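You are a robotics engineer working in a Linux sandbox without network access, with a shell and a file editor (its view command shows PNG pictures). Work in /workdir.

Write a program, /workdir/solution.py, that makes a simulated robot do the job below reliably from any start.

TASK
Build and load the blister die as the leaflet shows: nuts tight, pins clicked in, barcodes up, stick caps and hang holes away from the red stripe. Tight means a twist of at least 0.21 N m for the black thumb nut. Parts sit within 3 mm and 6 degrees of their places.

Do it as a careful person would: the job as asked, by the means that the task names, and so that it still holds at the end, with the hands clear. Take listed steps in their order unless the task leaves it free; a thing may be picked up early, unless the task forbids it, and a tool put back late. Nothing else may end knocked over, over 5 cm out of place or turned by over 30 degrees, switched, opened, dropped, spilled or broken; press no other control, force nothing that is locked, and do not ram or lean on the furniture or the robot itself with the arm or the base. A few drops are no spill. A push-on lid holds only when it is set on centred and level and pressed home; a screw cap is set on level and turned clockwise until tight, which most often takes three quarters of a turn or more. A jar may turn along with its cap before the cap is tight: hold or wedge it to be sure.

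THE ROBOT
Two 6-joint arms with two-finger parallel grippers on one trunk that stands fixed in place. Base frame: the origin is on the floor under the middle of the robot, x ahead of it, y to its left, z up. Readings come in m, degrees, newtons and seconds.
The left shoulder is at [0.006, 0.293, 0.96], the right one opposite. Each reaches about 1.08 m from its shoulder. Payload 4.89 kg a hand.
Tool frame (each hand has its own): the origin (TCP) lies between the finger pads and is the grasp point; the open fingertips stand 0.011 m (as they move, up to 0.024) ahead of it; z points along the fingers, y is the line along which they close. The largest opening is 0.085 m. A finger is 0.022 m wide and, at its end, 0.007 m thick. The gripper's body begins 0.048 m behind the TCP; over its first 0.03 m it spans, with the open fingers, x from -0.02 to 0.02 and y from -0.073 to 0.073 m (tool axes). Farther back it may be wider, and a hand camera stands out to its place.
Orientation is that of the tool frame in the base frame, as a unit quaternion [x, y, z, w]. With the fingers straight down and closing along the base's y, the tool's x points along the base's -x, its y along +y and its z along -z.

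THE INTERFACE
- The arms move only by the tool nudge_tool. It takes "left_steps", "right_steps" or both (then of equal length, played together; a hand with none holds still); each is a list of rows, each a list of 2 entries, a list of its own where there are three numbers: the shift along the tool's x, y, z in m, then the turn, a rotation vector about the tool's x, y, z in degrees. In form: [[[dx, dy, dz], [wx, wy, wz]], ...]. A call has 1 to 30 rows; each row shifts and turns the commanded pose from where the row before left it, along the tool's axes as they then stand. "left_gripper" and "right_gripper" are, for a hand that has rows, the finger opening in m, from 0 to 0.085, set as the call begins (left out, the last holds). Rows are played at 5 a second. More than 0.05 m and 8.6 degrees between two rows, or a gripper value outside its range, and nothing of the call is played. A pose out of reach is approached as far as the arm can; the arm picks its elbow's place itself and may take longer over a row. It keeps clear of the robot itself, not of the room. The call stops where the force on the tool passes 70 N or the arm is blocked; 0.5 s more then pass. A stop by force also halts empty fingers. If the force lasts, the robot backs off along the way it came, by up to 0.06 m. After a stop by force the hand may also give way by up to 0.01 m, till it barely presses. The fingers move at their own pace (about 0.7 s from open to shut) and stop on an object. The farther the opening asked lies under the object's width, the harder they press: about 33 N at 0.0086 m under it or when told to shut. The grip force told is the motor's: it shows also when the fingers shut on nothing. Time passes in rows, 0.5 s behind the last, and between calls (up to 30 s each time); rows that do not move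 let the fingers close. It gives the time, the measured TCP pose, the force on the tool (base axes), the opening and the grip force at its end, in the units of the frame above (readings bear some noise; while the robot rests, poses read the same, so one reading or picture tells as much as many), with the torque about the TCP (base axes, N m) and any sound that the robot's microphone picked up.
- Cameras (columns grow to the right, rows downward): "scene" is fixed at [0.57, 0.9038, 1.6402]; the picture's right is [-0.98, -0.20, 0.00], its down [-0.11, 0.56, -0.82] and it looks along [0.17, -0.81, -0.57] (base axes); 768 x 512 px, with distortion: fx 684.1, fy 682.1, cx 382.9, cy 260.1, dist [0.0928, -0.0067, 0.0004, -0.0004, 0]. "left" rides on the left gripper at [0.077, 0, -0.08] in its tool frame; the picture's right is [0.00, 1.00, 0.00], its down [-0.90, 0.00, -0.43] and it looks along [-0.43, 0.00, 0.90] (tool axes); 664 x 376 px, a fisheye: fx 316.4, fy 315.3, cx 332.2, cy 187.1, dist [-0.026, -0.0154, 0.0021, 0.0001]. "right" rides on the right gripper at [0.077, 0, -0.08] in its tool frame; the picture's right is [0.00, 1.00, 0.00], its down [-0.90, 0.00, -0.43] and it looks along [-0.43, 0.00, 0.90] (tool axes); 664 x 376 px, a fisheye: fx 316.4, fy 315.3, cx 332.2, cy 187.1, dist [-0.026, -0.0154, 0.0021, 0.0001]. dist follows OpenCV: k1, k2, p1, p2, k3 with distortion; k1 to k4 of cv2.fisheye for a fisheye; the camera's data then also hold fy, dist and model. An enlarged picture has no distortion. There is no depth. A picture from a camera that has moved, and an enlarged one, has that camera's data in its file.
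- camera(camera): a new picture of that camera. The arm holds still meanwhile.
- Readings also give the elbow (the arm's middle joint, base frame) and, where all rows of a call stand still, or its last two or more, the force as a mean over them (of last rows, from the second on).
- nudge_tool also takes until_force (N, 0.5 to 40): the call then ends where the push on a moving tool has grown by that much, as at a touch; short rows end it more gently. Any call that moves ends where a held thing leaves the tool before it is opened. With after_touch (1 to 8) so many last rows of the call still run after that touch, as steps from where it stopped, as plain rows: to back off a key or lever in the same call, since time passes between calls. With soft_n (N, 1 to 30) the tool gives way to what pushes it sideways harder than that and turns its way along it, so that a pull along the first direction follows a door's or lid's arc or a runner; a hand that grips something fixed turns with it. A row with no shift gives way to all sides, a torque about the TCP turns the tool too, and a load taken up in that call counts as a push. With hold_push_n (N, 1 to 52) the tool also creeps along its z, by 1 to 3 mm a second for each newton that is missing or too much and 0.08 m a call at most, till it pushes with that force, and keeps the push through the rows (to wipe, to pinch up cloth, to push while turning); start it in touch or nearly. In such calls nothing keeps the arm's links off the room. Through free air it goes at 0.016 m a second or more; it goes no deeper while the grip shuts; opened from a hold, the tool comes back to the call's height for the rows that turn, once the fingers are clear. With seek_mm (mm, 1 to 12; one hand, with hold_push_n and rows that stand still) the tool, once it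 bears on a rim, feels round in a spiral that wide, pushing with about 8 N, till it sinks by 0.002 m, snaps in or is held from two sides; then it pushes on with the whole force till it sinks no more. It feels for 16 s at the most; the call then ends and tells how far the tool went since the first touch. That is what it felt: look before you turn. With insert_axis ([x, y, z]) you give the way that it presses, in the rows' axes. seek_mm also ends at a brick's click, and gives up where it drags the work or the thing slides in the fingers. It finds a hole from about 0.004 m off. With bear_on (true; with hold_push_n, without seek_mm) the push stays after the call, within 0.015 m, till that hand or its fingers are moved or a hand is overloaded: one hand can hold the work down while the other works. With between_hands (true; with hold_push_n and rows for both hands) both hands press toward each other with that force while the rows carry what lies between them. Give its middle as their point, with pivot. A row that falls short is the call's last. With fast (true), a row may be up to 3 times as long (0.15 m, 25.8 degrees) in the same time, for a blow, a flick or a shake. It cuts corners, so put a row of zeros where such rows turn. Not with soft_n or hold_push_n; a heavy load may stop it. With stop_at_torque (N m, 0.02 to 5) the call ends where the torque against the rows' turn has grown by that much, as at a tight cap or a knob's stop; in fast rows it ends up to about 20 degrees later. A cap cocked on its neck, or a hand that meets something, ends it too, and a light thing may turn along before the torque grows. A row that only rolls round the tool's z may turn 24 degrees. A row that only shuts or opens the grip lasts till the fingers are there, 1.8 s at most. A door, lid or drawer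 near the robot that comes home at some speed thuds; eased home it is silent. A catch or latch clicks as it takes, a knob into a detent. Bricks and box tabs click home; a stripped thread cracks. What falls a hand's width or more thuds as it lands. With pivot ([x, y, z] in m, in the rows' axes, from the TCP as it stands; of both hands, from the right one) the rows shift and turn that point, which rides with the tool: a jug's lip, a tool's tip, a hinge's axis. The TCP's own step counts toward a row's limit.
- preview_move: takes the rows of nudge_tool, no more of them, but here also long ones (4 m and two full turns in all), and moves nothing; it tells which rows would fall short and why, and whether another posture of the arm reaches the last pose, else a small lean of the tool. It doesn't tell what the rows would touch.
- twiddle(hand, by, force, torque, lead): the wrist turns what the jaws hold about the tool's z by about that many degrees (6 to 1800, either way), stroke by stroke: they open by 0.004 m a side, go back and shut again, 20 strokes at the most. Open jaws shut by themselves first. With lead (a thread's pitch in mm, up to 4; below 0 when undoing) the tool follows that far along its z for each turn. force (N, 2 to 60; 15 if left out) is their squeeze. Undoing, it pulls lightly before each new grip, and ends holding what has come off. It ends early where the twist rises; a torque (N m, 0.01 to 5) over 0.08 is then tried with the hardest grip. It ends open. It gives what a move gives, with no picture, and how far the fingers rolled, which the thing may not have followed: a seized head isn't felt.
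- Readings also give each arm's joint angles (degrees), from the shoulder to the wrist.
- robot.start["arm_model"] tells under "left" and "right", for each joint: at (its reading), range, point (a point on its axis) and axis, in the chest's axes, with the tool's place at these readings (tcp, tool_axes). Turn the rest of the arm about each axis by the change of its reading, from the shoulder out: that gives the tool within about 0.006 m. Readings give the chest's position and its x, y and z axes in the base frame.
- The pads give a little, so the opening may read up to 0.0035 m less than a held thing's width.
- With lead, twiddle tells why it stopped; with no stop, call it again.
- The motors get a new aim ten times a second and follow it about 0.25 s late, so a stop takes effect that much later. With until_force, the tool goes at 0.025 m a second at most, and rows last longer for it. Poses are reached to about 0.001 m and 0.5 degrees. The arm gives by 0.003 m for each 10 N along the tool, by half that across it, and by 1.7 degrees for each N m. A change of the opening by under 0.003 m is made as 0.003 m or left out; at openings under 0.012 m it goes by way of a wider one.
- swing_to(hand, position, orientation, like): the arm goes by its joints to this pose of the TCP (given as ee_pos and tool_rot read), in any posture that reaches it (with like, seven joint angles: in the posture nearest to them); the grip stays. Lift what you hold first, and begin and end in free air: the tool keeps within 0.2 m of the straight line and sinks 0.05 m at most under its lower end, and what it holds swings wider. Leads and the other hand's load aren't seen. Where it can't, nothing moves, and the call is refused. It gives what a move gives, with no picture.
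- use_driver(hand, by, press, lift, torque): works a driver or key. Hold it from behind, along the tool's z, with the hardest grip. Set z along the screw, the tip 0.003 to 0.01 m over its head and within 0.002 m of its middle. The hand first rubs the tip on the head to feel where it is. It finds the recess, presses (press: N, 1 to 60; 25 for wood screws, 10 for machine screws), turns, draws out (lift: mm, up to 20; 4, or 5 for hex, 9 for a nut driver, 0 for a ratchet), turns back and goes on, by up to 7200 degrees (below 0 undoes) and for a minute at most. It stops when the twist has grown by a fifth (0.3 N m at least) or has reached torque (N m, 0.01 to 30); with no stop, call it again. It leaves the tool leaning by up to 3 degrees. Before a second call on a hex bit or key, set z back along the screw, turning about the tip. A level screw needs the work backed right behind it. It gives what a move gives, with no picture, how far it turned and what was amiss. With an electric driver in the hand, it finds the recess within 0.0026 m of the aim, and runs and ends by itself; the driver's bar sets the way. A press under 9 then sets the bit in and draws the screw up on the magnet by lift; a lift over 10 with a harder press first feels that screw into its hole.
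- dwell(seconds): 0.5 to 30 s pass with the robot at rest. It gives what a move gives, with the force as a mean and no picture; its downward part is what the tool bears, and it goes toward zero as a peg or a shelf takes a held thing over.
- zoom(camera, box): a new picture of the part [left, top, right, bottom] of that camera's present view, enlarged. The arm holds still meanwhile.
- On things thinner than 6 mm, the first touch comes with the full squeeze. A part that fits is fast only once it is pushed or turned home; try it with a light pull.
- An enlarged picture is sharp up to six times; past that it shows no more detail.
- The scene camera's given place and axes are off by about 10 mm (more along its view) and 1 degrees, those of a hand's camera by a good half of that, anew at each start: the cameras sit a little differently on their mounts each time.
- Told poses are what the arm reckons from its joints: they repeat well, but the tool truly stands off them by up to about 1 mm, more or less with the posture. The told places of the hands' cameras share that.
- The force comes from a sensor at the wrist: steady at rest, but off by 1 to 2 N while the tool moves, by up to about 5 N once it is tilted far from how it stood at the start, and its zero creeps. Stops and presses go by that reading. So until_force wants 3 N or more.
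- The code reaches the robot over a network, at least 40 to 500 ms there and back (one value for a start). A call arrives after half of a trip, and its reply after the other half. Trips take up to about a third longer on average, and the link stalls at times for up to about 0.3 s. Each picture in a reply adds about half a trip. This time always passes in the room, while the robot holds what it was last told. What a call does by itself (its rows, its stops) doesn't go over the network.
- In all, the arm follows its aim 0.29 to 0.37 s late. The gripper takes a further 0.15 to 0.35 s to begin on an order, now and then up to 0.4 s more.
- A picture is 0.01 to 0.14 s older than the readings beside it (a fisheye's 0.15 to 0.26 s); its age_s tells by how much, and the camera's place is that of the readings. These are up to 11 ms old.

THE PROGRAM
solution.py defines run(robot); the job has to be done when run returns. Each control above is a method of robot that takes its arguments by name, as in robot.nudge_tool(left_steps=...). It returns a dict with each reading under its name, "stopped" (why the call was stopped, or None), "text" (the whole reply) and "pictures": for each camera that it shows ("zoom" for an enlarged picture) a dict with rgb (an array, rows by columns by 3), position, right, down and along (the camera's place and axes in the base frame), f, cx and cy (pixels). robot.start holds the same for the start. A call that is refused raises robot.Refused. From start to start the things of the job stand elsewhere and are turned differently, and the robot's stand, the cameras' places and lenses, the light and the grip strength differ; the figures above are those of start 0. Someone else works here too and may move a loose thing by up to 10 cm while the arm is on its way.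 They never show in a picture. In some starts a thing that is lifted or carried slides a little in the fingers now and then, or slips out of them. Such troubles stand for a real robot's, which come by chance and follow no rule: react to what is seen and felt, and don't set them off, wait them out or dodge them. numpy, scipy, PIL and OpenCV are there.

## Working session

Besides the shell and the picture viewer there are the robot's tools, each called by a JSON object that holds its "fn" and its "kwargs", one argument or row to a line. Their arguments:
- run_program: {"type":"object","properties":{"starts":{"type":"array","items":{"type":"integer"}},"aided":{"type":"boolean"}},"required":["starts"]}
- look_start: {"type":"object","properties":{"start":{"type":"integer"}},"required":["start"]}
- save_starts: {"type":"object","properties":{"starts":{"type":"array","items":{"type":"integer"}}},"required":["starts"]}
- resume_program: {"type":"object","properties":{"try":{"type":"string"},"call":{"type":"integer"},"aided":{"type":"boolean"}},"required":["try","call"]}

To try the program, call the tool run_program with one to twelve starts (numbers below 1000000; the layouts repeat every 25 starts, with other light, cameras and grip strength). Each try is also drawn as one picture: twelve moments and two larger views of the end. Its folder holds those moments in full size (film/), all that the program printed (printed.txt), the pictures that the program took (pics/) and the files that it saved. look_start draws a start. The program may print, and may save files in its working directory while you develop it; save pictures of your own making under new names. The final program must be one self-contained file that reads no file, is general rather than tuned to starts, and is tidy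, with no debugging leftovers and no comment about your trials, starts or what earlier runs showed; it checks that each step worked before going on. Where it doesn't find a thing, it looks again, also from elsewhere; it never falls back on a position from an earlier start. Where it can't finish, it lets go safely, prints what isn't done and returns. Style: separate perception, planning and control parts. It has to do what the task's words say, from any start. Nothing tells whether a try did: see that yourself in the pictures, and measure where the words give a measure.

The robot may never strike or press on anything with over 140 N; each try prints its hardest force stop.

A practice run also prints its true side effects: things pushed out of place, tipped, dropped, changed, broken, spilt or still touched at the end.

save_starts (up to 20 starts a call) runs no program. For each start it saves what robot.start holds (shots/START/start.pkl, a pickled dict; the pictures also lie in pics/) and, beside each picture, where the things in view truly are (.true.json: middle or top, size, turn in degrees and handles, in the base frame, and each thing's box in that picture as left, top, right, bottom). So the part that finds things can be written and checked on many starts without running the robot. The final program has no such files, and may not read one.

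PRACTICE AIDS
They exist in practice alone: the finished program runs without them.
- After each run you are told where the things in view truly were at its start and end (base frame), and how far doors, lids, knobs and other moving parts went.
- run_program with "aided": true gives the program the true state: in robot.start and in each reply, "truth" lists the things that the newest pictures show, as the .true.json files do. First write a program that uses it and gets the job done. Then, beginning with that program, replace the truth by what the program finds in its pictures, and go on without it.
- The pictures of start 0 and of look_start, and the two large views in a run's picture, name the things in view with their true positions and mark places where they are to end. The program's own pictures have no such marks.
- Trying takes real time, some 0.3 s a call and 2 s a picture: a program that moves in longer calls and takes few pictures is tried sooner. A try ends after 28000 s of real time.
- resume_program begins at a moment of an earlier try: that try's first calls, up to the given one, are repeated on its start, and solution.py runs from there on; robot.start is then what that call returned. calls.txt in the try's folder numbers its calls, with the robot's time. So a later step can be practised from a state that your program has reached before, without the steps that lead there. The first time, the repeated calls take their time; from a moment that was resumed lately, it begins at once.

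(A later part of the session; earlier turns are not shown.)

```bash
cd /workdir/dev; cat src/30_fit.py src/35_parts.py
```

```text
# ----------------------------------------------------------------------------
# Perception: fitting a part's edges to pictures
# ----------------------------------------------------------------------------

@dataclass
class Edges:
    """Points on edges, each with its edge's direction and the way out of the side where `cue` is high."""
    cue: str
    points: np.ndarray
    along: np.ndarray
    outward: np.ndarray

    def only(self, kept):
        return Edges(self.cue, self.points[kept], self.along[kept], self.outward[kept])

    def rising(self, cue):
        """The same edges with another cue, which is high on the outside."""
        return Edges(cue, self.points, self.along, -self.outward)


def line_edges(cue, a, b, outward, step=2 * MM, trim=1 * MM):
    length = np.linalg.norm(b - a)
    places = np.linspace(trim, length - trim, max(3, int(length / step)))[:, None]
    along = np.tile(unit(b - a), (len(places), 1))
    return Edges(cue, a + places * along, along, np.tile(outward, (len(places), 1)))


def rectangle_edges(cue, middle, size, step=2 * MM):
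    """A level rectangle with the cue high inside it."""
    x, y = vec(size[0] / 2, 0, 0), vec(0, size[1] / 2, 0)
    return [line_edges(cue, middle + out - side, middle + out + side, unit(out), min(step, np.linalg.norm(side) / 4))
            for out, side in ((x, y), (-x, y), (y, x), (-y, x))]


def circle_edges(cue, middle, radius, samples=24, inward=False):
    angles = np.arange(samples) * 2 * np.pi / samples
    out = np.stack([np.cos(angles), np.sin(angles), 0 * angles], 1)
    return Edges(cue, middle + radius * out, np.cross(UP, out), -out if inward else out)


def flank_edges(cue, start, end, radius, eye):
    """The two sides of a cylinder round the x axis, as seen from `eye`."""
    middle, half = np.arctan2(eye[2], eye[1]), np.arccos(min(1.0, radius / np.hypot(eye[1], eye[2])))
    sides = [vec(0, np.cos(middle + a), np.sin(middle + a)) for a in (-half, half)]
    return [line_edges(cue, vec(start, 0, 0) + radius * out, vec(end, 0, 0) + radius * out, out) for out in sides]


def band_edges(cue, place, radius, eye, samples=16):
    """The near side of a ring round the x axis, where the cue falls along x."""
    angles = np.arctan2(eye[2], eye[1]) + np.linspace(-1.0, 1.0, samples)
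    out = np.stack([0 * angles, np.cos(angles), np.sin(angles)], 1)
    ahead = np.tile(vec(1, 0, 0), (samples, 1))
    return Edges(cue, place * ahead + radius * out, np.cross(ahead, out), ahead)


def silhouette(cue, corners, eye, step):
    """The outline of the convex solid with these corners, as seen from `eye`."""
    middle = corners.mean(0)
    view = unit(middle - eye)
    across = np.linalg.svd(view[None])[2][1:]
    flat = (corners - eye) @ across.T / ((corners - eye) @ view)[:, None]
    ring = corners[cv2.convexHull(flat.astype(np.float32), returnPoints=False)[:, 0]]
    sides = np.roll(ring, -1, 0) - ring
    ends = np.cumsum(np.linalg.norm(np.cross(sides, view), axis=1))
    places = np.arange(step / 2, ends[-1], step)
    side = np.searchsorted(ends, places)
    points = ring[side] + sides[side] * (1 - (ends[side] - places) / np.diff(ends, prepend=0)[side])[:, None]
    along = sides[side] / np.linalg.norm(sides[side], axis=1, keepdims=True)
    outward = np.cross(along, view)
    outward *= np.sign(((points - middle) * outward).sum(1, keepdims=True))
    return Edges(cue, points, along, outward)


def turned_corners(profile, samples=32):
    """Corners of a solid of revolution about the x axis; `profile` lists (place, radius) in mm."""
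    angles = np.arange(samples) * 2 * np.pi / samples
    rings = [np.stack([np.full(samples, place), r * np.cos(angles), r * np.sin(angles)], 1) for place, r in profile]
    return np.concatenate(rings) * MM


@dataclass
class Matches:
    """Model points with the picture lines on which their edges were found."""
    picture: Picture
    points: np.ndarray
    normals: np.ndarray
    offsets: np.ndarray
    found: np.ndarray

    def misses(self, pose, camera=None):
        """How far, in pixels, the model at `pose` lies from the edges found."""
        pixels = self.picture.project(pose(self.points[self.found]), camera)
        return (pixels * self.normals[self.found]).sum(1) - self.offsets[self.found]


def match_edges(picture, pose, edges, search):
    """Looks across each edge, `search` metres either way, for the steepest fall of its cue."""
    depth = picture.pose.inv(pose.p)[2]
    reach = int(np.clip(search * picture.f / max(depth, 0.05), 3, 80)) + 2
    steps = np.arange(-reach, reach + 1, dtype=float)
    rows = []
    for edge in edges:
        pixels = picture.project(pose(edge.points))
        along = picture.project(pose(edge.points + 1e-4 * edge.along)) - pixels
        along /= np.maximum(np.linalg.norm(along, axis=1, keepdims=True), 1e-9)
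        normals = along[:, ::-1] * vec(1, -1)
        out = picture.project(pose(edge.points + 1e-4 * edge.outward)) - pixels
        normals *= np.where((normals * out).sum(1) < 0, -1, 1)[:, None]
        seen = picture.shows(pixels)
        if not seen.any():
            continue
        pixels, normals, along = pixels[seen], normals[seen], along[seen]
        track = pixels[:, None] + steps[None, :, None] * normals[:, None]
        image, least = picture.cue(edge.cue), CUES[edge.cue][1]
        profile = sum(sample(image, track + side * along[:, None]) for side in (-1.5, 0, 1.5)) / 3
        fall = (profile[:, :-2] - profile[:, 2:]) * picture.shows(track[:, 1:-1])
        best = np.argmax((fall * (1 - 0.5 * (steps[1:-1] / reach) ** 2))[:, 1:-1], 1) + 1
        before, peak, after = (fall[np.arange(len(best)), best + k] for k in (-1, 0, 1))
        shift = np.clip(0.5 * (before - after) / np.minimum(before - 2 * peak + after, -1e-9), -1, 1)
        offsets = (pixels * normals).sum(1) + steps[best + 1] + shift
        rows.append((edge.points[seen], normals, offsets, peak > least / max(1.0, picture.f / 1200)))
    if not rows:
        return Matches(picture, np.zeros((0, 3)), np.zeros((0, 2)), np.zeros(0), np.zeros(0, bool))
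    return Matches(picture, *(np.concatenate(column) for column in zip(*rows)))


def robust_solve(misses, unknowns, scale, prior=None):
    """Gauss-Newton on `misses(x)` that gives little weight to those beyond `scale`."""
    x, step = np.zeros(unknowns), 0.01
    prior = np.diag(1e-3 + (np.zeros(unknowns) if prior is None else np.asarray(prior)))
    base = misses(x)
    slopes = np.stack([(misses(step * e) - base) / step for e in np.eye(unknowns)], 1)
    for width in scale * vec(3, 2, 1.5, 1, 1, 1):
        now = base + slopes @ x
        weighted = slopes / (1 + (now / width) ** 2)[:, None] ** 2
        x = x - np.linalg.solve(weighted.T @ slopes + prior, weighted.T @ now + prior @ x)
    return x


LEVEL = np.eye(6)[[0, 1, 5]]
LEVEL_ANY_HEIGHT = np.eye(6)[[0, 1, 2, 5]]
LENGTHWISE = np.eye(6)[[0]]
IN_THE_GRIP = np.eye(6)[[0, 2, 4]]
ANY_WAY_BUT_ROLL = np.eye(6)[[0, 1, 2, 4, 5]]


def nudged(pose, change):
    """The pose after a shift (mm) and a turn (degrees) in its own axes."""
    return pose @ Pose(change[:3] * MM, turn(change[3:]))


def fit_edges(pictures, pose, outline, freedom=LEVEL, search=6 * MM, tolerance=0.6 * MM):
    """Moves `pose` within `freedom` till `outline(eye)` lies on the pictures' edges.

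    Returns the pose and the share of the visible outline that was found there."""
    share = 0.0
    for width in np.geomspace(search, 1.0 * MM, 5):
        matches = [match_edges(p, pose, outline(pose.inv(p.pose.p)), width) for p in pictures]
        scales = [m.picture.pose.inv(pose.p)[2] / m.picture.f / MM for m in matches]
        if sum(m.found.sum() for m in matches) < 4 * len(freedom):
            return pose, 0.0

        def misses(x, start=pose):
            moved = nudged(start, x @ freedom)
            return np.concatenate([m.misses(moved) * s for m, s in zip(matches, scales)])

        x = robust_solve(misses, len(freedom), 0.45 * width / MM, np.full(len(freedom), 0.02))
        share = (np.abs(misses(x)) < max(tolerance / MM, 1.7 * max(scales))).sum() / sum(len(m.found) for m in matches)
        pose = nudged(pose, x @ freedom)
    return pose, share


def fit_uncalibrated(picture, pose, outline):
    """Fits a level part in a picture from a camera that may stand some centimetres off along its view."""
    best = (pose, 0.0)
    for off in mm(0, -14, 14, -28, 28, -42, 42):
        if best[1] < 0.85:
            place, _ = fit_edges([picture], pose.shifted(off * picture.pose.R[:, 2]), outline, LEVEL, 16 * MM)
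            best = max(best, fit_edges([picture], place, outline, LEVEL_ANY_HEIGHT, 5 * MM), key=lambda fit: fit[1])
    return best


def calibrate(lens, pictures, pose, outline):
    """Finds the camera's true mount from pictures of one level part.

    Returns the part's pose, and how far at most any but the worst of the pictures then shows it from there."""
    for _ in range(2):
        fits = [(picture, *fit_uncalibrated(picture, pose, outline)) for picture in pictures]
        matches = [match_edges(picture, place, outline(place.inv(picture.pose.p)), 1.5 * MM)
                   for picture, place, share in fits if share > 0.6]
        if len(matches) < 5:
            return pose, np.inf
        for scale in (30.0, 4.0, 1.0, 0.7):
            def misses(x):
                mount, place = nudged(lens.mount, x[:6]), nudged(pose, x[6:] @ LEVEL)
                return np.concatenate([m.misses(place, m.picture.tool @ mount) for m in matches])

            x = robust_solve(misses, 9, scale)
            lens.mount, pose = nudged(lens.mount, x[:6]), nudged(pose, x[6:] @ LEVEL)
    fits = [fit_edges([picture], pose, outline) for picture in pictures]
    return pose, np.percentile([place.gap(pose)[0] if share > 0.6 else 1.0 for place, share in fits], 80, method="lower")

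# ----------------------------------------------------------------------------
# Perception: what the die and its parts look like
#
# The die's origin lies on the base plate, midway between the studs; its x axis points away from the red stripe,
# and so does each part's in the finished die. Flat parts have their origin in the middle of the top face, round
# ones on their axis. A pin's x axis runs from the shank to the tip, its origin is at the shoulder.
# ----------------------------------------------------------------------------

STUDS = [mm(0, -104, 0), mm(0, 104, 0)]
NESTS = [mm(0, -35.8, 0), mm(0, 35.8, 0)]
PIN_HOLES = [mm(81.8, -35.8, 0), mm(81.8, 35.8, 0), mm(45, 0, 0),
             mm(-45, -71.6, 0), mm(-45, 0, 0), mm(-45, 71.6, 0)]
RACK_HOLES = [mm(-155.55, y, 0) for y in range(-90, 91, 36)]

UPRIGHT = Pose(mm(0, 0, 0), turn(vec(0, -90, 0)))        # stands the x axis up
PIN_HEAD = turned_corners([(0, 5.9), (12.5, 5.9), (18.8, 3.2)])
PIN_MIDDLE = mm(8.5, 0, 0)
PIN_SHANK = turned_corners([(-8, 1.6), (-6, 2.7), (0, 2.7)])
NUT_HEAD = turned_corners([(-7.5, 13.8), (6.5, 13.8)])


def die_outline(eye):
    plate = rectangle_edges("red", mm(5.7, 0, -0.6), mm(180, 236), 5 * MM)
    holes = [circle_edges("light", hole, 3.25 * MM, 12, inward=True) for hole in RACK_HOLES]
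    rack = [line_edges("red", mm(-175.5, -109, 0), mm(-175.5, 109, 0), vec(-1, 0, 0), 5 * MM)] * int(eye[0] > -0.17)
    return rectangle_edges("red", mm(-77.5, 0, 0.45), mm(6.4, 119.5)) + plate[:1] + plate[2:] + holes + rack


def board_outline(eye):
    edges = rectangle_edges("red", mm(-79, 0, 0), mm(5.9, 120.2), 4 * MM)
    for nest in NESTS:
        edges += rectangle_edges("red", nest, mm(134.4, 50.7), 4 * MM)
    edges += [circle_edges("light", hole, 4.3 * MM, 16, inward=True) for hole in STUDS]
    return edges + [circle_edges("light", hole, 3.05 * MM, 8, inward=True) for hole in PIN_HOLES]


def bar_outline(eye):
    rim = silhouette("red", box_corners(mm(-75, -12.2, -24), mm(75, 12.2, 0)), eye, 4 * MM)
    lit = rim.points[:, 2] > -0.1 * MM
    return [rim.only(lit), rim.only(~lit).rising("light")]


def riser_outline(eye):
    return bar_outline(eye) + [circle_edges("light", mm(x, 0, 0), 4.2 * MM, 20, inward=True) for x in (-55, 0, 55)]


def nut_outline(eye):
    return [circle_edges("light", mm(0, 0, 0), 6.2 * MM, 32), circle_edges("red", mm(0, 0, 0), 13.8 * MM, 32)]


def upturned_nut_outline(eye):
    return [silhouette("light", UPRIGHT(NUT_HEAD), eye, 2 * MM).rising("light")]


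def nut_on_rim_outline(eye):
    return [silhouette("light", NUT_HEAD, eye, 2 * MM).rising("light")]


def pin_outline(eye):
    shank = silhouette("red", PIN_SHANK, eye, 1 * MM)
    bare = shank.points[:, 0] < min(-1.0 * MM, -5.9 * MM * eye[0] / np.hypot(eye[1], eye[2]))
    return [silhouette("yellow", PIN_HEAD, eye, 1.7 * MM), silhouette("red", PIN_HEAD, eye, 1.9 * MM),
            shank.only(bare)]


def blister_outline(eye):
    return (rectangle_edges("white", mm(0, 0, 0), mm(134, 50), 4 * MM)
            + rectangle_edges("red", mm(0, 0, 0), mm(134.4, 50.4), 8 * MM))


def stick_outline(eye):
    return (flank_edges("yellow", -19 * MM, 20 * MM, 12.5 * MM, eye)
            + flank_edges("red", 26 * MM, 51 * MM, 11.6 * MM, eye)
            + flank_edges("white", -51 * MM, -39 * MM, 12.3 * MM, eye)
            + [band_edges("yellow", 20.7 * MM, 12.4 * MM, eye), band_edges("light", 24 * MM, 11.8 * MM, eye)])


def card_outline(eye):
    edge = rectangle_edges("white", mm(0, 0, 0), mm(150.5, 58.5), 3 * MM)
    band = rectangle_edges("yellow", mm(50.4, 0, 0), mm(18, 56), 2 * MM)
    return edge + band[:2]


def standing_pin_outline(eye):
    return [silhouette("yellow", UPRIGHT(PIN_HEAD), eye, 1.2 * MM)]


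def stray_pin_outline(eye):
    return [silhouette("yellow", PIN_HEAD, eye, 1.2 * MM)]


def round_solid(low, high, radius):
    """An upright cylinder, made of three boxes."""
    slat = Solid.of((vec(-0.87 * radius, -radius / 2, low), vec(0.87 * radius, radius / 2, high)))
    return Solid.union(slat.at(Pose.level(0, 0, 0, yaw)) for yaw in (0, 60, 120))


@dataclass(frozen=True)
class Patch:
    """The patch of colour that gives a part away: its middle, length and width in mm, and the way it runs."""
    colour: str
    middle: tuple
    length: float
    width: float
    yaw: float = 0.0


@dataclass(frozen=True, eq=False)
class Kind:
    name: str
    count: int
    outline: object
    solid: Solid
    height: float               # of the origin over the surface that the part lies on
    period: float               # the turn about z after which it is the same; 0 if it is round
    patch: Patch = None
    perch: Solid = None         # the block that it is laid out on, if any
    rolls: bool = False
    small: bool = False
    good: float = 0.62          # the least share of its outline that has to be found
    proper: "Kind" = None       # the kind that it is when it lies as it was laid out, if that is another
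    righted: "Kind" = None      # of an upset part: the kind that a quarter turn makes of it,
    release: Pose = None        # and the pose at which it is let go for that, in the frame of what it becomes

    @property
    def family(self):
        return self.proper or self


DIE = Kind("base plate", 1, die_outline, Solid.union(
    [Solid.of((mm(-84.5, -118, -12), mm(96, 118, 0)), (mm(-12, -137, -12), mm(12, 137, -4)),
              (mm(-176, -109.5, -12), mm(-135.5, 109.5, 0)))]
    + [Solid.of((at + mm(-4, -4, 0), at + mm(4, 4, 45)), (at + mm(-59, -4, 0), at + mm(59, 4, 9))) for at in STUDS]),
    12 * MM, 360, Patch("red", (-77.5, 0, 0), 120, 6, 90), good=0.45)
BOARD = Kind("nest board", 1, board_outline, Solid.of(
    (mm(-84, -118, -10), mm(96, -53.8, 0)), (mm(-84, -17.8, -10), mm(96, 17.8, 0)),
    (mm(-84, 53.8, -10), mm(96, 118, 0)), (mm(-84, -118, -10), mm(-60, 118, 0)), (mm(60, -118, -10), mm(96, 118, 0))),
    10 * MM, 360, Patch("red", (-79, 0, 0), 120, 6, 90), perch=Solid.of(
        (mm(-3, -80, -30), mm(13, 80, -10)),
        (mm(-67, -93, -30), mm(78, -77, -10)), (mm(-67, 77, -30), mm(78, 93, -10))))
RISER = Kind("riser bar", 2, riser_outline, Solid.of((mm(-75, -12, -24), mm(75, 12, 0))),
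             24 * MM, 180, Patch("brown", (0, 0, -6), 150, 30))
CARD = Kind("card", 2, card_outline, Solid.of((mm(-75, -29, -1), mm(75, 29, 0))),
            0.7 * MM, 360, Patch("yellow", (50.4, 0, 0), 58, 18, 90),
            perch=Solid.of((mm(-51.5, -16.5, -18.7), mm(51.5, 16.5, -0.7))), good=0.7)
BLISTER = Kind("blister", 2, blister_outline, Solid.of(
    (mm(-67, -25, -1), mm(67, 25, 0)), (mm(-58, -17, -31), mm(58, 17, 0))), 31 * MM, 180, good=0.75)
STICK = Kind("glue stick", 2, stick_outline, Solid.of((mm(-52.5, -12, -12), mm(52.5, 12, 12))),
             12 * MM, 360, Patch("yellow", (-3, 0, 7), 47, 24), rolls=True)
NUT = Kind("thumb nut", 2, nut_outline, round_solid(-16 * MM, 0.0, 14 * MM),
           16 * MM, 0, Patch("yellow", (0, 0, 0), 11, 11), small=True)
PIN = Kind("guide pin", 6, pin_outline, Solid.of(
    (mm(0, -6, -6), mm(13, 6, 6)), (mm(13, -4.5, -4.5), mm(19, 4.5, 4.5)), (mm(-8, -3, -3), mm(0, 3, 3))),
    6 * MM, 360, Patch("yellow", (8.5, 0, 0), 18, 11), rolls=True, small=True)
STANDING_PIN = Kind("standing guide pin", 6, standing_pin_outline, Solid.union(
    [round_solid(0.0, 19 * MM, 6 * MM), Solid.of((mm(-2.7, -2.7, -8), mm(2.7, 2.7, 0)))]),
    0.0, 0, small=True, good=0.5, proper=PIN)
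STRAY_PIN = Kind("stray guide pin", 6, stray_pin_outline, PIN.solid, 6 * MM, 360, small=True, good=0.45, proper=PIN)
TIPPED_RISER = replace(RISER, name="tipped riser bar", outline=bar_outline, proper=RISER, righted=RISER,
                       release=Pose(mm(0, 12, -24), turn(vec(50, 0, 0))) @ Pose.level(*mm(0, 12, 24)))
NUT_ON_RIM = Kind("thumb nut on its rim", 2, nut_on_rim_outline,
                  round_solid(-8 * MM, 8 * MM, 14 * MM).at(UPRIGHT), 14 * MM, 360,
                  Patch("black", (0, 0, 0), 28, 20, 90), rolls=True, small=True, proper=NUT, righted=NUT,
                  release=UPRIGHT.inv.raised(-8 * MM))
UPTURNED_NUT = Kind("upturned thumb nut", 2, upturned_nut_outline, round_solid(-8 * MM, 8 * MM, 14 * MM), 8 * MM, 0,
                    Patch("black", (0, 0, 0), 28, 25), small=True, proper=NUT, righted=NUT_ON_RIM,
                    release=UPRIGHT.inv)
BUILT_DIE = Solid.of((mm(-84.5, -118, 0), mm(96, 118, 68)))
PLAIN_KINDS = [BOARD, RISER, CARD, STICK, BLISTER, NUT]         # one picture tells these, wherever they lie
LOOSE_KINDS = PLAIN_KINDS + [PIN]
UPSET_KINDS = [TIPPED_RISER, NUT_ON_RIM, UPTURNED_NUT]          # how a part may lie after a fall
```

```bash
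cd /workdir/dev; cat src/40_find.py src/45_world.py
```

```text
# ----------------------------------------------------------------------------
# Perception: finding parts in a picture
# ----------------------------------------------------------------------------

# Each colour: its masks from the red, yellow and light cues, a loose one and a strict one.
COLOURS = {
    "red": lambda red, yellow, light: [red > 0.26],
    "brown": lambda red, yellow, light: [(red > least) & (red < 0.3) & (yellow < most)
                                         for least, most in ((0.05, 0.16), (0.08, 0.23))],
    "yellow": lambda red, yellow, light: [(yellow > least) & (red < 0.24) for least in (0.17, 0.32)],
    "black": lambda red, yellow, light: [(light < np.percentile(light, 70) - darker) & (abs(red) < 0.07)
                                         for darker in (0.2, 0.5, 0.9)],
}


def colour_patches(picture, colour):
    """The pixels of each patch of one colour."""
    key = colour + " patches"
    if key not in picture.cache:
        picture.cache[key] = []
        for mask in COLOURS[colour](*map(picture.cue, ("red", "yellow", "light"))):
            labels, _ = ndimage.label(cv2.morphologyEx(mask.astype(np.uint8), cv2.MORPH_CLOSE, np.ones((3, 3))))
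            for label, box in enumerate(ndimage.find_objects(labels), 1):
                pixels = np.argwhere(labels[box] == label)[:, ::-1] + (box[1].start, box[0].start)
                if len(pixels) > 20:
                    picture.cache[key].append(pixels[::1 + len(pixels) // 2000])
    return picture.cache[key]


def patch_guesses(picture, kind, z):
    """For each patch that may be the kind's, the poses at height `z` that would put it there."""
    patch = kind.patch
    for pixels in colour_patches(picture, patch.colour):
        points = picture.on_plane(pixels, z + patch.middle[2] * MM)
        spread, axes = np.linalg.eigh(np.cov(points[:, :2].T))
        width, length = np.sqrt(12 * np.maximum(spread, 0)) / MM
        if 0.5 < length / patch.length < 1.6 and 0.5 < width / patch.width < 1.8:
            yaws = {0: [0], 180: [0], 360: [0, 180]}[kind.period]
            yaws += [60, 120, 240, 300] * (kind.small and kind.rolls)
            unseen = (patch.length - length) / 2 * MM * vec(*axes[:, 1], 0)
            middles = points.mean(0) + np.outer([0, -1, 1] if patch.length - length > 12 else [0], unseen)
            yield [Pose(middle, spin(bearing(axes[:, 1]) - patch.yaw + yaw)) @ Pose.level(*-mm(*patch.middle))
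                   for middle in middles for yaw in yaws]


def rectangle_guesses(picture, kind, z, cell=2 * MM, half=170):
    """Places where a pale rectangle of the kind's size may lie, from a top view that is turned step by step."""
    middle = picture.on_plane(picture.centre + vec(0, -60), z)
    a, b = np.rint(kind.solid.halves[0, :2] / cell).astype(int)
    grid = np.stack([*np.mgrid[-half:half, -half:half], np.zeros((2 * half, 2 * half))], -1) * cell
    pixels = picture.project(middle + grid)
    view = sample(cv2.blur(picture.cue("white"), (3, 3)), pixels)
    peaks = []
    for yaw in range(0, 180, 3):
        turned = cv2.warpAffine(view, cv2.getRotationMatrix2D((half, half), -yaw, 1), view.shape)
        rise = [np.tanh(12 * np.gradient(turned, axis=axis)) for axis in (0, 1)]
        ends, sides = cv2.blur(rise[0], (2 * b, 1)), cv2.blur(rise[1], (1, 2 * a))
        edges = np.stack([np.roll(ends, a, 0), -np.roll(ends, -a, 0), np.roll(sides, b, 1), -np.roll(sides, -b, 1)])
        score = edges.mean(0) + 0.5 * edges.min(0)
        for i, j in np.argwhere((score > 0.55) & (score == cv2.dilate(score, np.ones((15, 15))))):
            peaks.append((score[i, j], Pose(middle, spin(yaw)) @ Pose.level(*grid[i, j])))
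    kept = []
    for _, pose in sorted(peaks, key=lambda peak: -peak[0]):
        if all(pose.gap(other)[0] > 30 * MM for other in kept):
            kept.append(pose)
    return [[pose] for pose in kept[:6]]


@dataclass
class Fit:
    pose: Pose
    share: float                # of the outline in sight, how much was found
    sight: float                # of the whole outline, how much is in sight

    @property
    def merit(self):
        return self.share * min(1.0, self.sight / 0.55)


def uncovered(outline, cover):
    """An outline without what `cover`, given in the part's frame, hides of it."""
    return lambda eye: [edges.only(~cover.hides(edges.points, eye)) for edges in outline(eye)]


def in_sight(picture, kind, pose, cover=Solid.of()):
    """The share of a part's outline that lies in the picture and is hidden neither by the hand nor by `cover`."""
    points = pose(np.concatenate([edges.points for edges in kind.outline(pose.inv(picture.pose.p))]))
    return (picture.shows(picture.project(points)) & ~cover.hides(points, picture.pose.p)).mean()


def fit_part(picture, kind, pose, search, freedom=LEVEL, cover=Solid.of()):
    """Fits a part near `pose`."""
    if kind.period == 0:
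        freedom = freedom[freedom[:, 5] == 0]
    pose, share = fit_edges([picture], pose, uncovered(kind.outline, cover.at(pose.inv)), freedom, search)
    return Fit(pose, share, in_sight(picture, kind, pose, cover))


def fit_load(picture, kind, pose, squeeze):
    """Where a held part is: at `pose`, unless it has clearly slid. `squeeze` is the share left of its width."""
    def outline(eye):
        return [replace(edges, points=edges.points * vec(1, squeeze, 1)) for edges in kind.outline(eye)]

    slid, slid_share = fit_edges([picture], pose, outline, LENGTHWISE, 5 * MM)
    sagged, sagged_share = max((fit_edges([picture], pose.raised(-sag * MM), outline, IN_THE_GRIP, 5 * MM)
                                for sag in ((0,) if kind.small else (0, 7, 14))), key=lambda fit: fit[1])
    if sagged_share > max(0.75, slid_share + 0.3):
        return sagged
    return slid if slid_share > 0.75 and slid.gap(pose)[0] > 1.5 * MM else pose


def find_parts(picture, kind, z, allowed):
    """The fits of all parts of a kind that lie level at height `z` and at `allowed` places."""
    found = []
    for guesses in (patch_guesses if kind.patch else rectangle_guesses)(picture, kind, z):
        guesses = [guess for guess in guesses if allowed(guess)]
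        if guesses and all(fit.pose.gap(guess)[0] > 7 * MM for fit in found for guess in guesses):
            fits = [fit_part(picture, kind, guess, (3 if kind.small else 8) * MM) for guess in guesses]
            best = max(fits, key=lambda fit: fit.merit)
            if best.merit > kind.good:
                found.append(best)
    return found


def find_die(picture):
    """The base plate's rough pose in a picture from a camera that isn't calibrated yet, or None."""
    best, least, z, view = None, 0.6, TABLE + DIE.height, picture.pose.R[:, 2]
    for guesses in patch_guesses(picture, DIE, z):
        for guess in guesses:
            pose, share = fit_uncalibrated(picture, guess, DIE.outline)
            merit = Fit(pose, share, in_sight(picture, DIE, pose)).merit
            if merit > least:
                best, least = pose.shifted(view * (z - pose.p[2]) / view[2]), merit
    return best


STRAY_HEIGHTS = TABLE + np.arange(4, 66, 0.5) * MM


def brass_lines(picture, known):
    """The lines of sight, as points at the stray heights, to spots like a pin's head that lie on nothing `known`."""
    yellow, pixel = picture.cue("yellow"), (picture.pose.p[2] - TABLE - 20 * MM) / picture.f
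    wide, narrow = (np.ones((int(size * MM / pixel) | 1,) * 2, np.uint8) for size in (24, 3.5))
    brass = (cv2.morphologyEx(yellow, cv2.MORPH_TOPHAT, wide) > 0.12) & (yellow > 0.27) & (picture.cue("red") < 0.31)
    brass = brass.astype(np.uint8)
    for corners in picture.project(known.corners).reshape(-1, 8, 2):
        cv2.fillConvexPoly(brass, cv2.convexHull(np.clip(corners, -3e4, 3e4).astype(np.int32)), 0)
    labels, spots = ndimage.label(cv2.morphologyEx(brass, cv2.MORPH_OPEN, narrow))
    lines = []
    for pixels in (np.argwhere(labels == label)[:, ::-1] for label in range(1, spots + 1)):
        spread = np.linalg.eigvalsh(np.cov(picture.on_plane(pixels, TABLE + 20 * MM)[:, :2].T))
        width, length = np.sqrt(12 * np.maximum(spread, 0)) / MM
        if width > 4 and 8 < length < 28 and picture.shows(pixels).mean() > 0.7:
            lines.append(np.array([picture.on_plane(pixels.mean(0), z) for z in STRAY_HEIGHTS]))
    return lines


def crosses(line, other):
    """Whether two lines of sight may lead to the same pin."""
    return np.linalg.norm(line - other, axis=1).min() < 6 * MM


def fit_stray_pin(pictures, middle, cover):
    """The pose of a pin whose head lies about `middle` and may point any way, and the share of its outline found."""
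    aims = [(0, 89), (0, -89)] + list(product(range(0, 360, 45), (0, -40, 40)))
    guesses = [Pose(middle, spin(yaw) @ turn(vec(0, -pitch, 0))) @ Pose.level(*-PIN_MIDDLE) for yaw, pitch in aims]

    def fitted(pose, search):
        return fit_edges(pictures, pose, uncovered(STRAY_PIN.outline, cover.at(pose.inv)), ANY_WAY_BUT_ROLL, search)

    rough = sorted((fitted(guess, 3 * MM) for guess in guesses), key=lambda fit: -fit[1])
    return max((fitted(pose, 1.5 * MM) for pose, _ in rough[:4]), key=lambda fit: fit[1])

# ----------------------------------------------------------------------------
# Perception: what is known about the table
# ----------------------------------------------------------------------------

@dataclass(eq=False)
class Part:
    kind: Kind
    pose: Pose
    grain: float = 0.0          # the size of a pixel in the sharpest look at it
    credit: float = 1.0         # how well the latest pictures bore it out
    state: str = "loose"        # or "held" or "home"
    failed: list = field(default_factory=list)      # the grips that were tried on it in vain

    @property
    def solid(self):
        return self.kind.solid.at(self.pose)


class World:
    """The die, the fixed things round it and the parts seen so far."""
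    WORK_AREA = (mm(-240, -640, -100), mm(235, 540, 100))
    TABLE_TOP = (mm(-240, -800, -70), mm(700, 800, -12))

    def __init__(self, die):
        self.die, self.parts, self.lost = die, [], {}
        self.table = Solid.of(self.TABLE_TOP).at(die)
        self.fixtures = [DIE.solid.at(die)]
        self.backdrop = self.walls([170 * MM], [0.0], 600 * MM)

    def standing(self, *without):
        """All that stands on the table."""
        parts = [part.solid for part in self.parts if part not in without and part.state != "held"]
        return Solid.union([*self.fixtures, *parts])

    def opaque(self, *without):
        return self.standing(*without, *(part for part in self.parts if part.kind is BLISTER))

    def obstacles(self, *without):
        return Solid.union([self.backdrop, self.standing(*without)])

    def loose(self, *kinds):
        return [part for part in self.parts if part.kind in kinds and part.state == "loose"]

    def loose_round(self, parts):
        """These loose parts and their loose neighbours."""
        near = Solid.union(part.solid for part in parts)
        return [part for part in self.parts if part.state == "loose" and part.solid.clearance(near) < 25 * MM]

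    def missing(self, kind):
        return kind.count - sum(part.kind.family is kind.family for part in self.parts)

    def forget(self, part):
        self.parts = [other for other in self.parts if other is not part]
        self.lost[part.kind.family] = part.pose.p

    def refit(self, picture, part):
        """Fits a part near where it was last seen; a pin may turn out to lie the other way round."""
        cover = (self.standing if part.kind.small else self.opaque)(part).near(part.pose.p, 0.2)
        guesses = [part.pose] + [part.pose @ Pose.level(*2 * PIN_MIDDLE, 180)] * (part.kind is PIN)
        search = (4 if part.kind.small else 6) * MM
        fits = [fit_part(picture, part.kind, guess, search, cover=cover) for guess in guesses]
        return max(fits, key=lambda fit: fit.merit)

    @staticmethod
    def grain(picture, pose):
        """The size of a pixel on the table at that place, as far as it shows detail."""
        line = picture.pose.p - pose.p
        return np.linalg.norm(line) / picture.f / unit(line)[2]

    def observe(self, picture, kinds):
        """Brings the loose parts up to date with a picture, and takes in new ones of these kinds."""
        doubtful = [part for part in self.loose(*LOOSE_KINDS, *UPSET_KINDS) if not self.follow(picture, part)]
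        self.parts = [part for part in self.parts if part not in doubtful]
        for family in kinds:
            fallen = family in self.lost and self.missing(family) > 0
            upset = [kind for kind in UPSET_KINDS if fallen and kind.family is family]
            found = [part for kind in [family] + upset for part in self.find(picture, kind)]
            for part in sorted(found, key=lambda part: -part.credit):
                if self.may_lie(picture, part.kind, part.pose):
                    self.add(part)
        self.parts += [part for part in doubtful if part.solid.clearance(self.standing()) > -4 * MM]
        for part in sorted(self.loose(*LOOSE_KINDS, *UPSET_KINDS), key=lambda part: part.credit):
            if part.credit < 0.35 or self.missing(part.kind) < 0:
                self.forget(part)

    def find(self, picture, kind):
        """What may be new parts of a kind. An upset kind counts less, as its bare outline also fits the proper one."""
        fits = [fit for z in self.heights(kind)
                for fit in find_parts(picture, kind, z, lambda guess: self.may_lie(picture, kind, guess))]
        weight = 0.78 if kind.righted else 1.0
        return [Part(kind, fit.pose, self.grain(picture, fit.pose), weight * fit.merit) for fit in fits]

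    def heights(self, kind):
        """Where a part may lie: on its block, on the table or, once one has got lost, on the plate or the board."""
        perched = [TABLE - kind.perch.corners[:, 2].min()] if kind.perch else []
        dropped = kind.family in self.lost and kind is not PIN
        dropped_on = [DIE.height, DIE.height + RISER.height + BOARD.height] * dropped
        return perched + [TABLE + surface + kind.height for surface in [0.0] + dropped_on]

    def may_lie(self, picture, kind, pose):
        middle = pose(kind.solid.middles[0] * vec(1, 1, 0))
        if Solid.of(self.WORK_AREA).at(self.die).distance(middle) > 0 or self.grain(picture, pose) > 1.6 * MM:
            return False
        if kind.small and (self.standing().hides(middle, picture.pose.p) or in_sight(picture, kind, pose) < 0.95):
            return False
        foot, firm = pose.p[2] - kind.height, self.standing(*(part for part in self.parts if part.state == "loose"))
        if not self.perched(kind, pose) and foot > firm.top(middle + UP * (foot - middle[2] + MM)) + 2 * MM:
            return False
        if any(part.solid.grown(mm(0, 0, 30)).clearance(kind.solid.at(pose)) < -4 * MM for part in self.loose(kind)):
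            return False
        lesser = self.loose(PIN) if kind is NUT else [] if kind.small else self.loose(NUT, PIN)
        blocks = [block.grown(-3 * MM) for block in self.fixtures[1:]]
        others = Solid.union([self.fixtures[0], *blocks, *(part.solid for part in self.parts if part not in lesser)])
        return kind.solid.at(pose).clearance(others) > -4 * MM

    def is_on_die(self, part):
        return BUILT_DIE.distance(self.die.inv(part.pose.p)) < 0 and not self.perched(part.kind, part.pose)

    def once_built(self):
        """The world as it will be with the die built and the rest left where it is."""
        world = copy(self)
        world.backdrop = Solid.union([self.backdrop, BUILT_DIE.grown(3 * MM).at(self.die)])
        return world

    def perched(self, kind, pose):
        return kind.perch is not None and abs(pose.p[2] - self.heights(kind)[0]) < 2 * MM

    def block_under(self, part):
        """The block that a part lies on, if it is known."""
        return next((block for block in self.fixtures[1:] if block.distance(part.pose.raised(-14 * MM).p) < 0), None)

    def add(self, part):
        """Takes in a newly seen part; small ones that it covers were a mistake."""
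        self.parts = [other for other in self.parts
                      if other.state != "loose" or other.solid.clearance(part.solid) > -4 * MM] + [part]
        if self.perched(part.kind, part.pose) and not self.block_under(part):
            self.fixtures.append(part.kind.perch.at(part.pose))

    def follow(self, picture, part):
        """Refines a part if the picture shows it well; returns False if the picture should show it and doesn't."""
        kind, grain = part.kind, self.grain(picture, part.pose)
        if grain > 1.2 * MM or in_sight(picture, kind, part.pose) < (0.98 if kind.small else 0.7):
            return True
        fit = self.refit(picture, part)
        if fit.sight < (0.7 if kind.small else 0.55):
            return True
        part.credit = (part.credit + fit.share) / 2
        news = grain < 1.3 * part.grain or fit.pose.gap(part.pose)[0] > 4 * grain + 2 * MM
        if news and fit.share > kind.good and fit.sight > 0.7:
            part.pose, part.grain = fit.pose, grain
        return fit.share > kind.good

    def unexplained_brass(self, picture):
        """Lines of sight to what may be pins that aren't known."""
        known = [part.solid for part in self.parts if part.kind.family in (PIN, NUT, STICK, CARD)]
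        lines = brass_lines(picture, Solid.union(known + self.fixtures[1:]).grown(0.5 * MM))
        return [line for line in lines if self.grain(picture, Pose.level(*line[0])) < 1.6 * MM
                and self.table.distance(line[0] - UP * 0.03) < 0 < self.backdrop.distance(line[0])]

    def locate_pin(self, line, pictures):
        """Takes in the pin on a line of sight, however it lies, if pictures from other sides bear it out."""
        lines = [line]
        for picture in pictures:
            lines += [other for other in self.unexplained_brass(picture) if crosses(line, other)][:1]
        if len(lines) >= 3:
            middle = np.mean(lines, 0)[np.var(lines, 0).sum(1).argmin()]
            pose, share = fit_stray_pin(pictures, middle, self.opaque().near(middle, 0.15))
            if share > STRAY_PIN.good:
                self.parts.append(self.pin_at(pose(PIN_MIDDLE), pose.R[:, 0]))

    def pin_at(self, middle, axis):
        """The pin whose head has this middle and axis: in a hole, flat on the table, or astray."""
        board = [part.pose for part in self.parts if part.kind is BOARD and part.state == "home"]
        holes = [(hole, "loose") for hole in self.die(RACK_HOLES)]
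        for hole, state in holes + [(pose(place), "home") for pose in board for place in PIN_HOLES]:
            if abs(axis[2]) > 0.9 and np.linalg.norm((middle - hole - UP * 11 * MM) * vec(1, 1, 0.4)) < 3 * MM:
                return Part(STANDING_PIN, Pose.level(*hole), 0.3 * MM, state=state)
        lowest = self.standing().top(middle) + PIN.height
        flat = abs(axis[2]) < 0.15 and middle[2] < lowest + 2 * MM
        middle = vec(*middle[:2], lowest if flat else max(lowest, middle[2]))
        R = spin(bearing(axis)) @ turn(vec(0, 0 if flat else -np.degrees(np.arcsin(axis[2])), 0))
        kind = PIN if flat and lowest < TABLE + 7 * MM else STRAY_PIN
        return Part(kind, Pose(middle, R) @ Pose.level(*-PIN_MIDDLE), 0.3 * MM)

    def map_backdrop(self, pictures):
        """Marks what stands behind the parts: in each strip, all beyond the farthest bit of bare mat."""
        ahead, across = np.arange(100, 340, 4) * MM, np.arange(-520, 520, 10) * MM
        grid = self.die(np.stack([*np.meshgrid(ahead, across), np.full((len(across), len(ahead)), -12 * MM)], -1))
        free = np.zeros(grid.shape[:2], bool)
        for picture in pictures:
            pixels = picture.project(grid)
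            green = picture.shows(pixels) & (sample(picture.cue("red"), pixels) < -0.06)
            free |= ndimage.binary_opening(green, np.ones((2, 3)))
        for part in self.parts:
            free |= part.solid.distance(grid * vec(1, 1, 0) + UP * part.pose.p[2]) < 15 * MM
        feet = np.where(free, ahead, ahead[0]).max(1).reshape(-1, 4).min(1)
        self.backdrop = self.walls(feet, across.reshape(-1, 4).mean(1), 40 * MM)

    def walls(self, feet, places, width):
        """Strips of wall that lean back from these places on the table."""
        wall = Solid.of((vec(0, -width / 2, 0), vec(0.2, width / 2, 0.3)))
        return Solid.union(wall.at(self.die @ Pose(vec(foot, y, -DIE.height), turn(vec(0, 18, 0))))
                           for foot, y in zip(feet, places))
```

```bash
cd /workdir/dev; cat src/70_control.py src/72_bench.py
```

```text
# ----------------------------------------------------------------------------
# Control: one arm
# ----------------------------------------------------------------------------

class Trouble(Exception):
    """A step went wrong in a way that another attempt may mend."""


class OutOfReach(Trouble):
    """No attempt can succeed while things lie as they do."""


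class Arm:
    """One arm with its gripper and camera."""
    ROW_TIME, ROW_SHIFT, ROW_TURN, ROW_ROLL, ROWS = 0.2, 0.048, 8.4, 23.0, 30

    def __init__(self, robot, side):
        self.robot, self.side = robot, side
        self.reach, self.lens = Reach(robot.start, side), Lens(robot.start, side)
        self.reply = robot.start
        self.aim, self.idle, self.sounds = self.pose, self.force, []

    def read(self, name):
        return self.reply[f"{self.side}_{name}"]

    @property
    def pose(self):
        return Pose(np.array(self.read("ee_pos")), Rotation.from_quat(self.read("tool_rot")).as_matrix())

    @property
    def opening(self):
        return self.read("grip_width")

    @property
    def force(self):
        return np.array(self.read("wrist_force"))

    @property
    def twist(self):
        return self.read("ft_torque")[2]

    @property
    def pressing(self):
        return self.read("finger_force") > 1.0 and self.opening > 4 * MM

    def holds(self):
        """Whether something is in the fingers; a soft part may lose touch with them for a moment."""
        if not self.pressing:
            self.play([], rest=4)
        return self.pressing

    def heard(self, sound):
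        return any(sound in line for line in self.sounds)

    def call(self, control, **arguments):
        try:
            reply = getattr(self.robot, control)(**arguments)
        except self.robot.Refused as refusal:
            raise Trouble(f"the robot refused: {refusal}") from refusal
        self.sounds += [line for line in reply["text"].splitlines() if line.startswith("heard")]
        return reply

    def steps(self, poses):
        """The rows that lead from the present aim through these poses, as a call's argument."""
        steps = [a.inv @ b for a, b in zip([self.aim] + poses, poses)]
        return {self.side + "_steps": [[step.p.tolist(), turn_of(step.R).round(6).tolist()] for step in steps]}

    def play(self, poses, opening=None, rest=0, **options):
        """Runs through the poses, one a row; returns why it was stopped, or None."""
        poses = list(poses)
        poses += (poses[-1:] or [self.aim]) * rest
        while poses:
            batch, poses = poses[:self.ROWS], poses[self.ROWS:]
            arguments = self.steps(batch)
            if opening is not None:
                arguments[self.side + "_gripper"], opening = float(np.clip(opening, 0.0, 0.085)), None
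            self.reply = self.call("nudge_tool", **arguments, **options)
            self.aim = batch[-1]
            if self.reply["stopped"] or "hold_push_n" in options:
                self.aim = self.pose
                return self.reply["stopped"]
        return None

    def rows(self, start, waypoints, speed):
        poses = [start]
        for waypoint in waypoints:
            if max(poses[-1].gap(waypoint)) > 1e-5:
                poses += self.reach.line(poses[-1], waypoint, min(self.ROW_SHIFT, speed * self.ROW_TIME), self.ROW_TURN)
        return poses[1:]

    def can_follow(self, waypoints):
        """Whether the robot finds this way within its reach."""
        rows = self.rows(self.aim, waypoints, 1.0)
        rows = rows[::-1 - len(rows) // (self.ROWS + 1)][::-1]
        return not rows or "every row is in reach" in self.call("preview_move", **self.steps(rows))["text"]

    def move(self, *waypoints, speed=0.24, **options):
        """Moves through free air."""
        if stopped := self.play(self.rows(self.aim, waypoints, speed), **options):
            raise Trouble(f"the {self.side} arm was {stopped}")
        distance, angle = self.pose.gap(self.aim)
        if distance > 10 * MM or angle > 6:
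            self.aim = self.pose
            raise Trouble(f"the {self.side} arm fell short of its aim")

    def settle(self, tool, tolerance=0.25 * MM, speed=0.08):
        """Moves to a pose, works off what the joints fall short of it, and notes the force read in free air."""
        self.move(tool, speed=speed, rest=1)
        for _ in range(3):
            miss = self.pose.p - tool.p
            self.aim = self.pose
            if np.linalg.norm(miss * vec(1, 1, 0.4)) < tolerance and self.pose.gap(tool)[1] < 0.2:
                break
            self.move(tool, rest=1)
        self.idle = self.force

    def feel_down(self, tool, force, speed=0.025):
        """Goes down to a pose unless it meets this force first; returns how far above the pose it ended."""
        self.play(self.rows(self.aim, [tool], speed), until_force=force)
        return self.pose.p[2] - tool.p[2]

    def seek(self, push, width):
        """Presses straight down and feels round for a hole."""
        self.play([], rest=3, hold_push_n=push, seek_mm=width / MM, insert_axis=(self.aim.R.T @ -UP).tolist())

    def rise(self, height):
        """Goes straight up, slowly at first, as far as the arm gets."""
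        self.move(self.aim.raised(min(height, 15 * MM)), speed=0.05)
        self.play(self.rows(self.aim, [self.aim.raised(max(0.0, height - 15 * MM))], 0.12), rest=2)
        self.aim = self.aim if self.pose.gap(self.aim)[0] < 10 * MM else self.pose

    def set_fingers(self, opening):
        """Gives the fingers more time if the call ends early, as it may when a soft part gives."""
        if self.play([], opening, rest=1):
            self.play([], opening, rest=5)

    def roll(self, angle, sink=0.0, **options):
        """Turns about the tool's axis, clockwise from behind, and goes along it by `sink`."""
        rows = max(1, int(np.ceil(abs(angle) / self.ROW_ROLL)))
        shares = np.arange(1, rows + 1) / rows
        return self.play([self.aim @ Pose(UP * sink * t, spin(angle * t)) for t in shares], **options)

    def look(self, points=None):
        """An enlarged picture round `points`; without them, the widest square one."""
        least = self.lens.size[1] if points is None else 56
        points = (self.aim @ self.lens.mount)(UP) if points is None else points
        reply = self.call("zoom", camera=self.side, box=self.lens.box_round(self.aim, points, least))
        return Picture(reply["pictures"]["zoom"], self.lens, self.opening)

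# ----------------------------------------------------------------------------
# Control: both arms at the table, and looking round
# ----------------------------------------------------------------------------

@dataclass(eq=False)
class Load:
    """A part in a hand."""
    part: Part
    grip: Grip
    held: Pose                  # the part's pose in the tool frame
    origin: Pose                # where it was taken from
    target: Site


class Bench:
    """One arm works at a time while the other is parked; the right one builds."""

    def __init__(self, robot):
        self.right, self.left = Arm(robot, "right"), Arm(robot, "left")
        self.reaches = [self.right.reach, self.left.reach]
        self.arm, self.load, self.world = self.right, None, None

    @staticmethod
    def parking(arm):
        return hand_pose(vec(0.5, -0.5 * arm.reach.sign, 1.05))

    def park(self):
        self.travel(self.parking(self.arm), 0.085)

    def use(self, arm):
        if arm is not self.arm:
            self.park()
            self.arm = arm

    def use_for(self, place):
        self.use(self.left if self.world.die.inv(place)[1] > 0.3 else self.right)

    def try_travel(self, tool, opening=None, beyond=()):
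        """Takes the working hand to a pose by a clear route that can go on to those `beyond`, if there is one."""
        arm, load = self.arm, self.load
        body = [Solid.of(*hand_boxes(max(arm.opening, opening or 0)))]
        body += [load.part.kind.solid.at(load.held)] if load else []
        for waypoints in islice(routes(arm.reach, self.world, Solid.union(body), arm.aim, tool, bool(load)), 5):
            if arm.can_follow([*waypoints, *beyond]):
                arm.move(*waypoints, speed=0.14 if load else 0.24, opening=opening, rest=2)
                return True
        return False

    def travel(self, tool, opening=None):
        if not self.try_travel(tool, opening):
            raise Trouble("there is no clear way for the hand")

    def face(self, target, yaw=0, slant=-10, distance=0.34):
        """Turns the working camera on a place; returns whether it could."""
        tool = view_of(self.arm.reach, self.arm.lens, self.world, target, yaw, slant, distance)
        try:
            return tool is not None and self.try_travel(tool, 0.085)
        except Trouble:
            return False

    def close_look(self, kind, pose):
        margin = 25 * MM if kind.small else 10 * MM
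        return self.arm.look(kind.solid.at(pose).grown(margin * vec(1, 1, 0)).corners)


class Scout:
    """Looks round with the hand cameras and keeps the world up to date."""
    FIRST_VIEWS = [(0.82, -0.2), (0.72, -0.3), (0.8, -0.05), (0.8, -0.45), (0.65, -0.1)]
    # Views are given by yaw, slant and distance.
    CALIBRATION_VIEWS = [(0, -20, 0.34), (0, 0, 0.23), (80, 0, 0.23), (80, -10, 0.32), (150, 0, 0.28),
                         (-100, -10, 0.32), (-100, 0, 0.23)]
    CLOSE_VIEWS = [(0, 0, 0.22), (100, 0, 0.22), (-100, 0, 0.22), (0, -25, 0.22)]
    ROUND_VIEWS = [(0, -10, 0.3), (100, -10, 0.25), (-100, -10, 0.25)]
    SEARCH_VIEWS = [(0, -10, 0.26), (100, 5, 0.26), (-100, 5, 0.26)]

    def __init__(self, bench):
        self.bench = bench

    @property
    def world(self):
        return self.bench.world

    def survey(self):
        """Calibrates both cameras and maps the table."""
        bench = self.bench
        bench.use(bench.right)
        bench.world = World(self.locate_die())
        die, pictures = self.calibrate(0, 0.0)
        bench.world = World(die)
        pictures += self.sweep([(-130, 0), (-130, -240), (-130, -480), (110, -480), (110, -240), (110, 0)])
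        bench.use(bench.left)
        left_side = self.sweep([(-130, 400), (-130, 220), (110, 400), (110, 220)])
        bench.left.lens.balance(left_side[0])
        self.calibrate(-40, 0.03)
        for picture in (pictures + left_side) * 2:
            self.world.observe(picture, LOOSE_KINDS)
            picture.cache.clear()
        self.world.map_backdrop(pictures + left_side)

    def locate_die(self):
        left, right = self.bench.left, self.bench.right
        left.move(self.bench.parking(left))
        for x, y in self.FIRST_VIEWS:
            right.move(hand_pose(vec(x, y, 1.04), 0, -10), opening=0.085, rest=2)
            picture = right.look()
            right.lens.balance(picture)
            if die := find_die(picture):
                return die
        raise Trouble("the base plate is not to be seen")

    def calibrate(self, yaw, farther):
        """Finds the working camera's mount, and the die's place, from several looks at the die."""
        arm, die, pictures = self.bench.arm, self.world.die, []
        for turn_on in (0, 25, -25):
            pictures += [arm.look() for view_yaw, slant, distance in self.CALIBRATION_VIEWS
                         if self.bench.face(die(mm(-38, 0, 0)), yaw + turn_on + view_yaw, slant, distance + farther)]
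            arm.lens.mount = arm.lens.told
            pose, misfit = calibrate(arm.lens, pictures, die, DIE.outline)
            if misfit < 1.2 * MM:
                return pose, pictures
        raise Trouble(f"the {arm.side} camera's pictures of the base plate don't agree")

    def sweep(self, spots):
        pictures = [self.bench.arm.look() for x, y in spots if self.bench.face(self.world.die(mm(x, y, -12)))]
        if not pictures:
            raise Trouble("the table can't be looked over")
        return pictures

    def scan(self, kind, looks):
        """Looks at places from given views till one more part of a kind is known; returns whether it is."""
        bench, world, examined = self.bench, self.world, []
        wanted = world.missing(kind) - 1
        for spot, view in looks:
            bench.use_for(spot)
            if bench.face(spot, *view):
                picture = bench.arm.look()
                world.observe(picture, PLAIN_KINDS)
                for line in world.unexplained_brass(picture) if kind.family is PIN else []:
                    if world.missing(kind) > wanted and sum(crosses(line, other) for other in examined) < 2:
                        examined.append(line)
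                        self.examine(line)
            if world.missing(kind) <= wanted:
                return True
        return False

    def examine(self, line):
        """Looks closely, from several sides, at what may be a pin on a line of sight."""
        spot = next((point for point in line if self.world.opaque().distance(point) > 4 * MM), line[0])
        region = Solid.of((spot - mm(35, 35, 5), spot + mm(35, 35, 20))).corners
        pictures = [self.bench.arm.look(region) for view in self.CLOSE_VIEWS if self.bench.face(spot, *view)]
        self.world.locate_pin(line, pictures)

    def round_loss(self, kind):
        """The looks at the place where a part of a kind was lost, if one was."""
        lost = self.world.lost.get(kind.family)
        return [] if lost is None else [(vec(*lost[:2], TABLE), view) for view in self.ROUND_VIEWS]

    def search(self, kind):
        """Looks from where one was lost to all over the table, till one more part of a kind is known."""
        near = self.world.lost.get(kind.family, self.world.die.p)
        spots = [self.world.die(mm(x, y, -12)) for x in (-160, -30, 100) for y in range(-540, 460, 140)]
        spots.sort(key=lambda spot: np.linalg.norm(spot - near))
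        if not self.scan(kind, self.round_loss(kind) + [(spot, view) for view in self.SEARCH_VIEWS for spot in spots]):
            raise OutOfReach(f"a {kind.family.name} is not to be found")

    def miss(self, part):
        """Forgets a part that isn't where it should be, and looks round that place."""
        arm = self.bench.arm
        self.world.forget(part)
        arm.rise(max(0.0, TABLE + 0.09 - arm.aim.p[2]))
        if self.world.missing(part.kind) > 0:
            self.scan(part.kind, self.round_loss(part.kind))

    def inspect(self, part):
        """Brings a part's pose up to date from where the hand stands; returns whether it is still there."""
        picture = self.bench.close_look(part.kind, part.pose)
        fit = self.world.refit(picture, part)
        if fit.sight < 0.4:
            return True
        if fit.share > part.kind.good:
            part.pose, part.grain = fit.pose, self.world.grain(picture, fit.pose)
            return True
        if part.kind is PIN and fit.share > 0.45 and fit.pose.gap(part.pose)[0] < 1.5 * MM:
            return True
        self.miss(part)
        return False

    def sits(self, part):
        """Whether a part is at its noted place; looks from other sides before it says no."""
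        for view in [None] + self.CLOSE_VIEWS:
            if view is None or self.bench.face(part.pose.p, *view):
                fit = self.world.refit(self.bench.close_look(part.kind, part.pose), part)
                distance, angle = fit.pose.gap(part.pose)
                if fit.merit > 0.5 and distance < (6 if part.kind is STICK else 3) * MM and angle < 5:
                    return True
        return False

    def confirm(self, *parts):
        """Makes sure that parts are at their noted places."""
        for part in parts:
            self.bench.use_for(part.pose.p)
            if not self.sits(part):
                self.miss(part)
                raise Trouble(f"a {part.kind.name} doesn't sit where it should")
```

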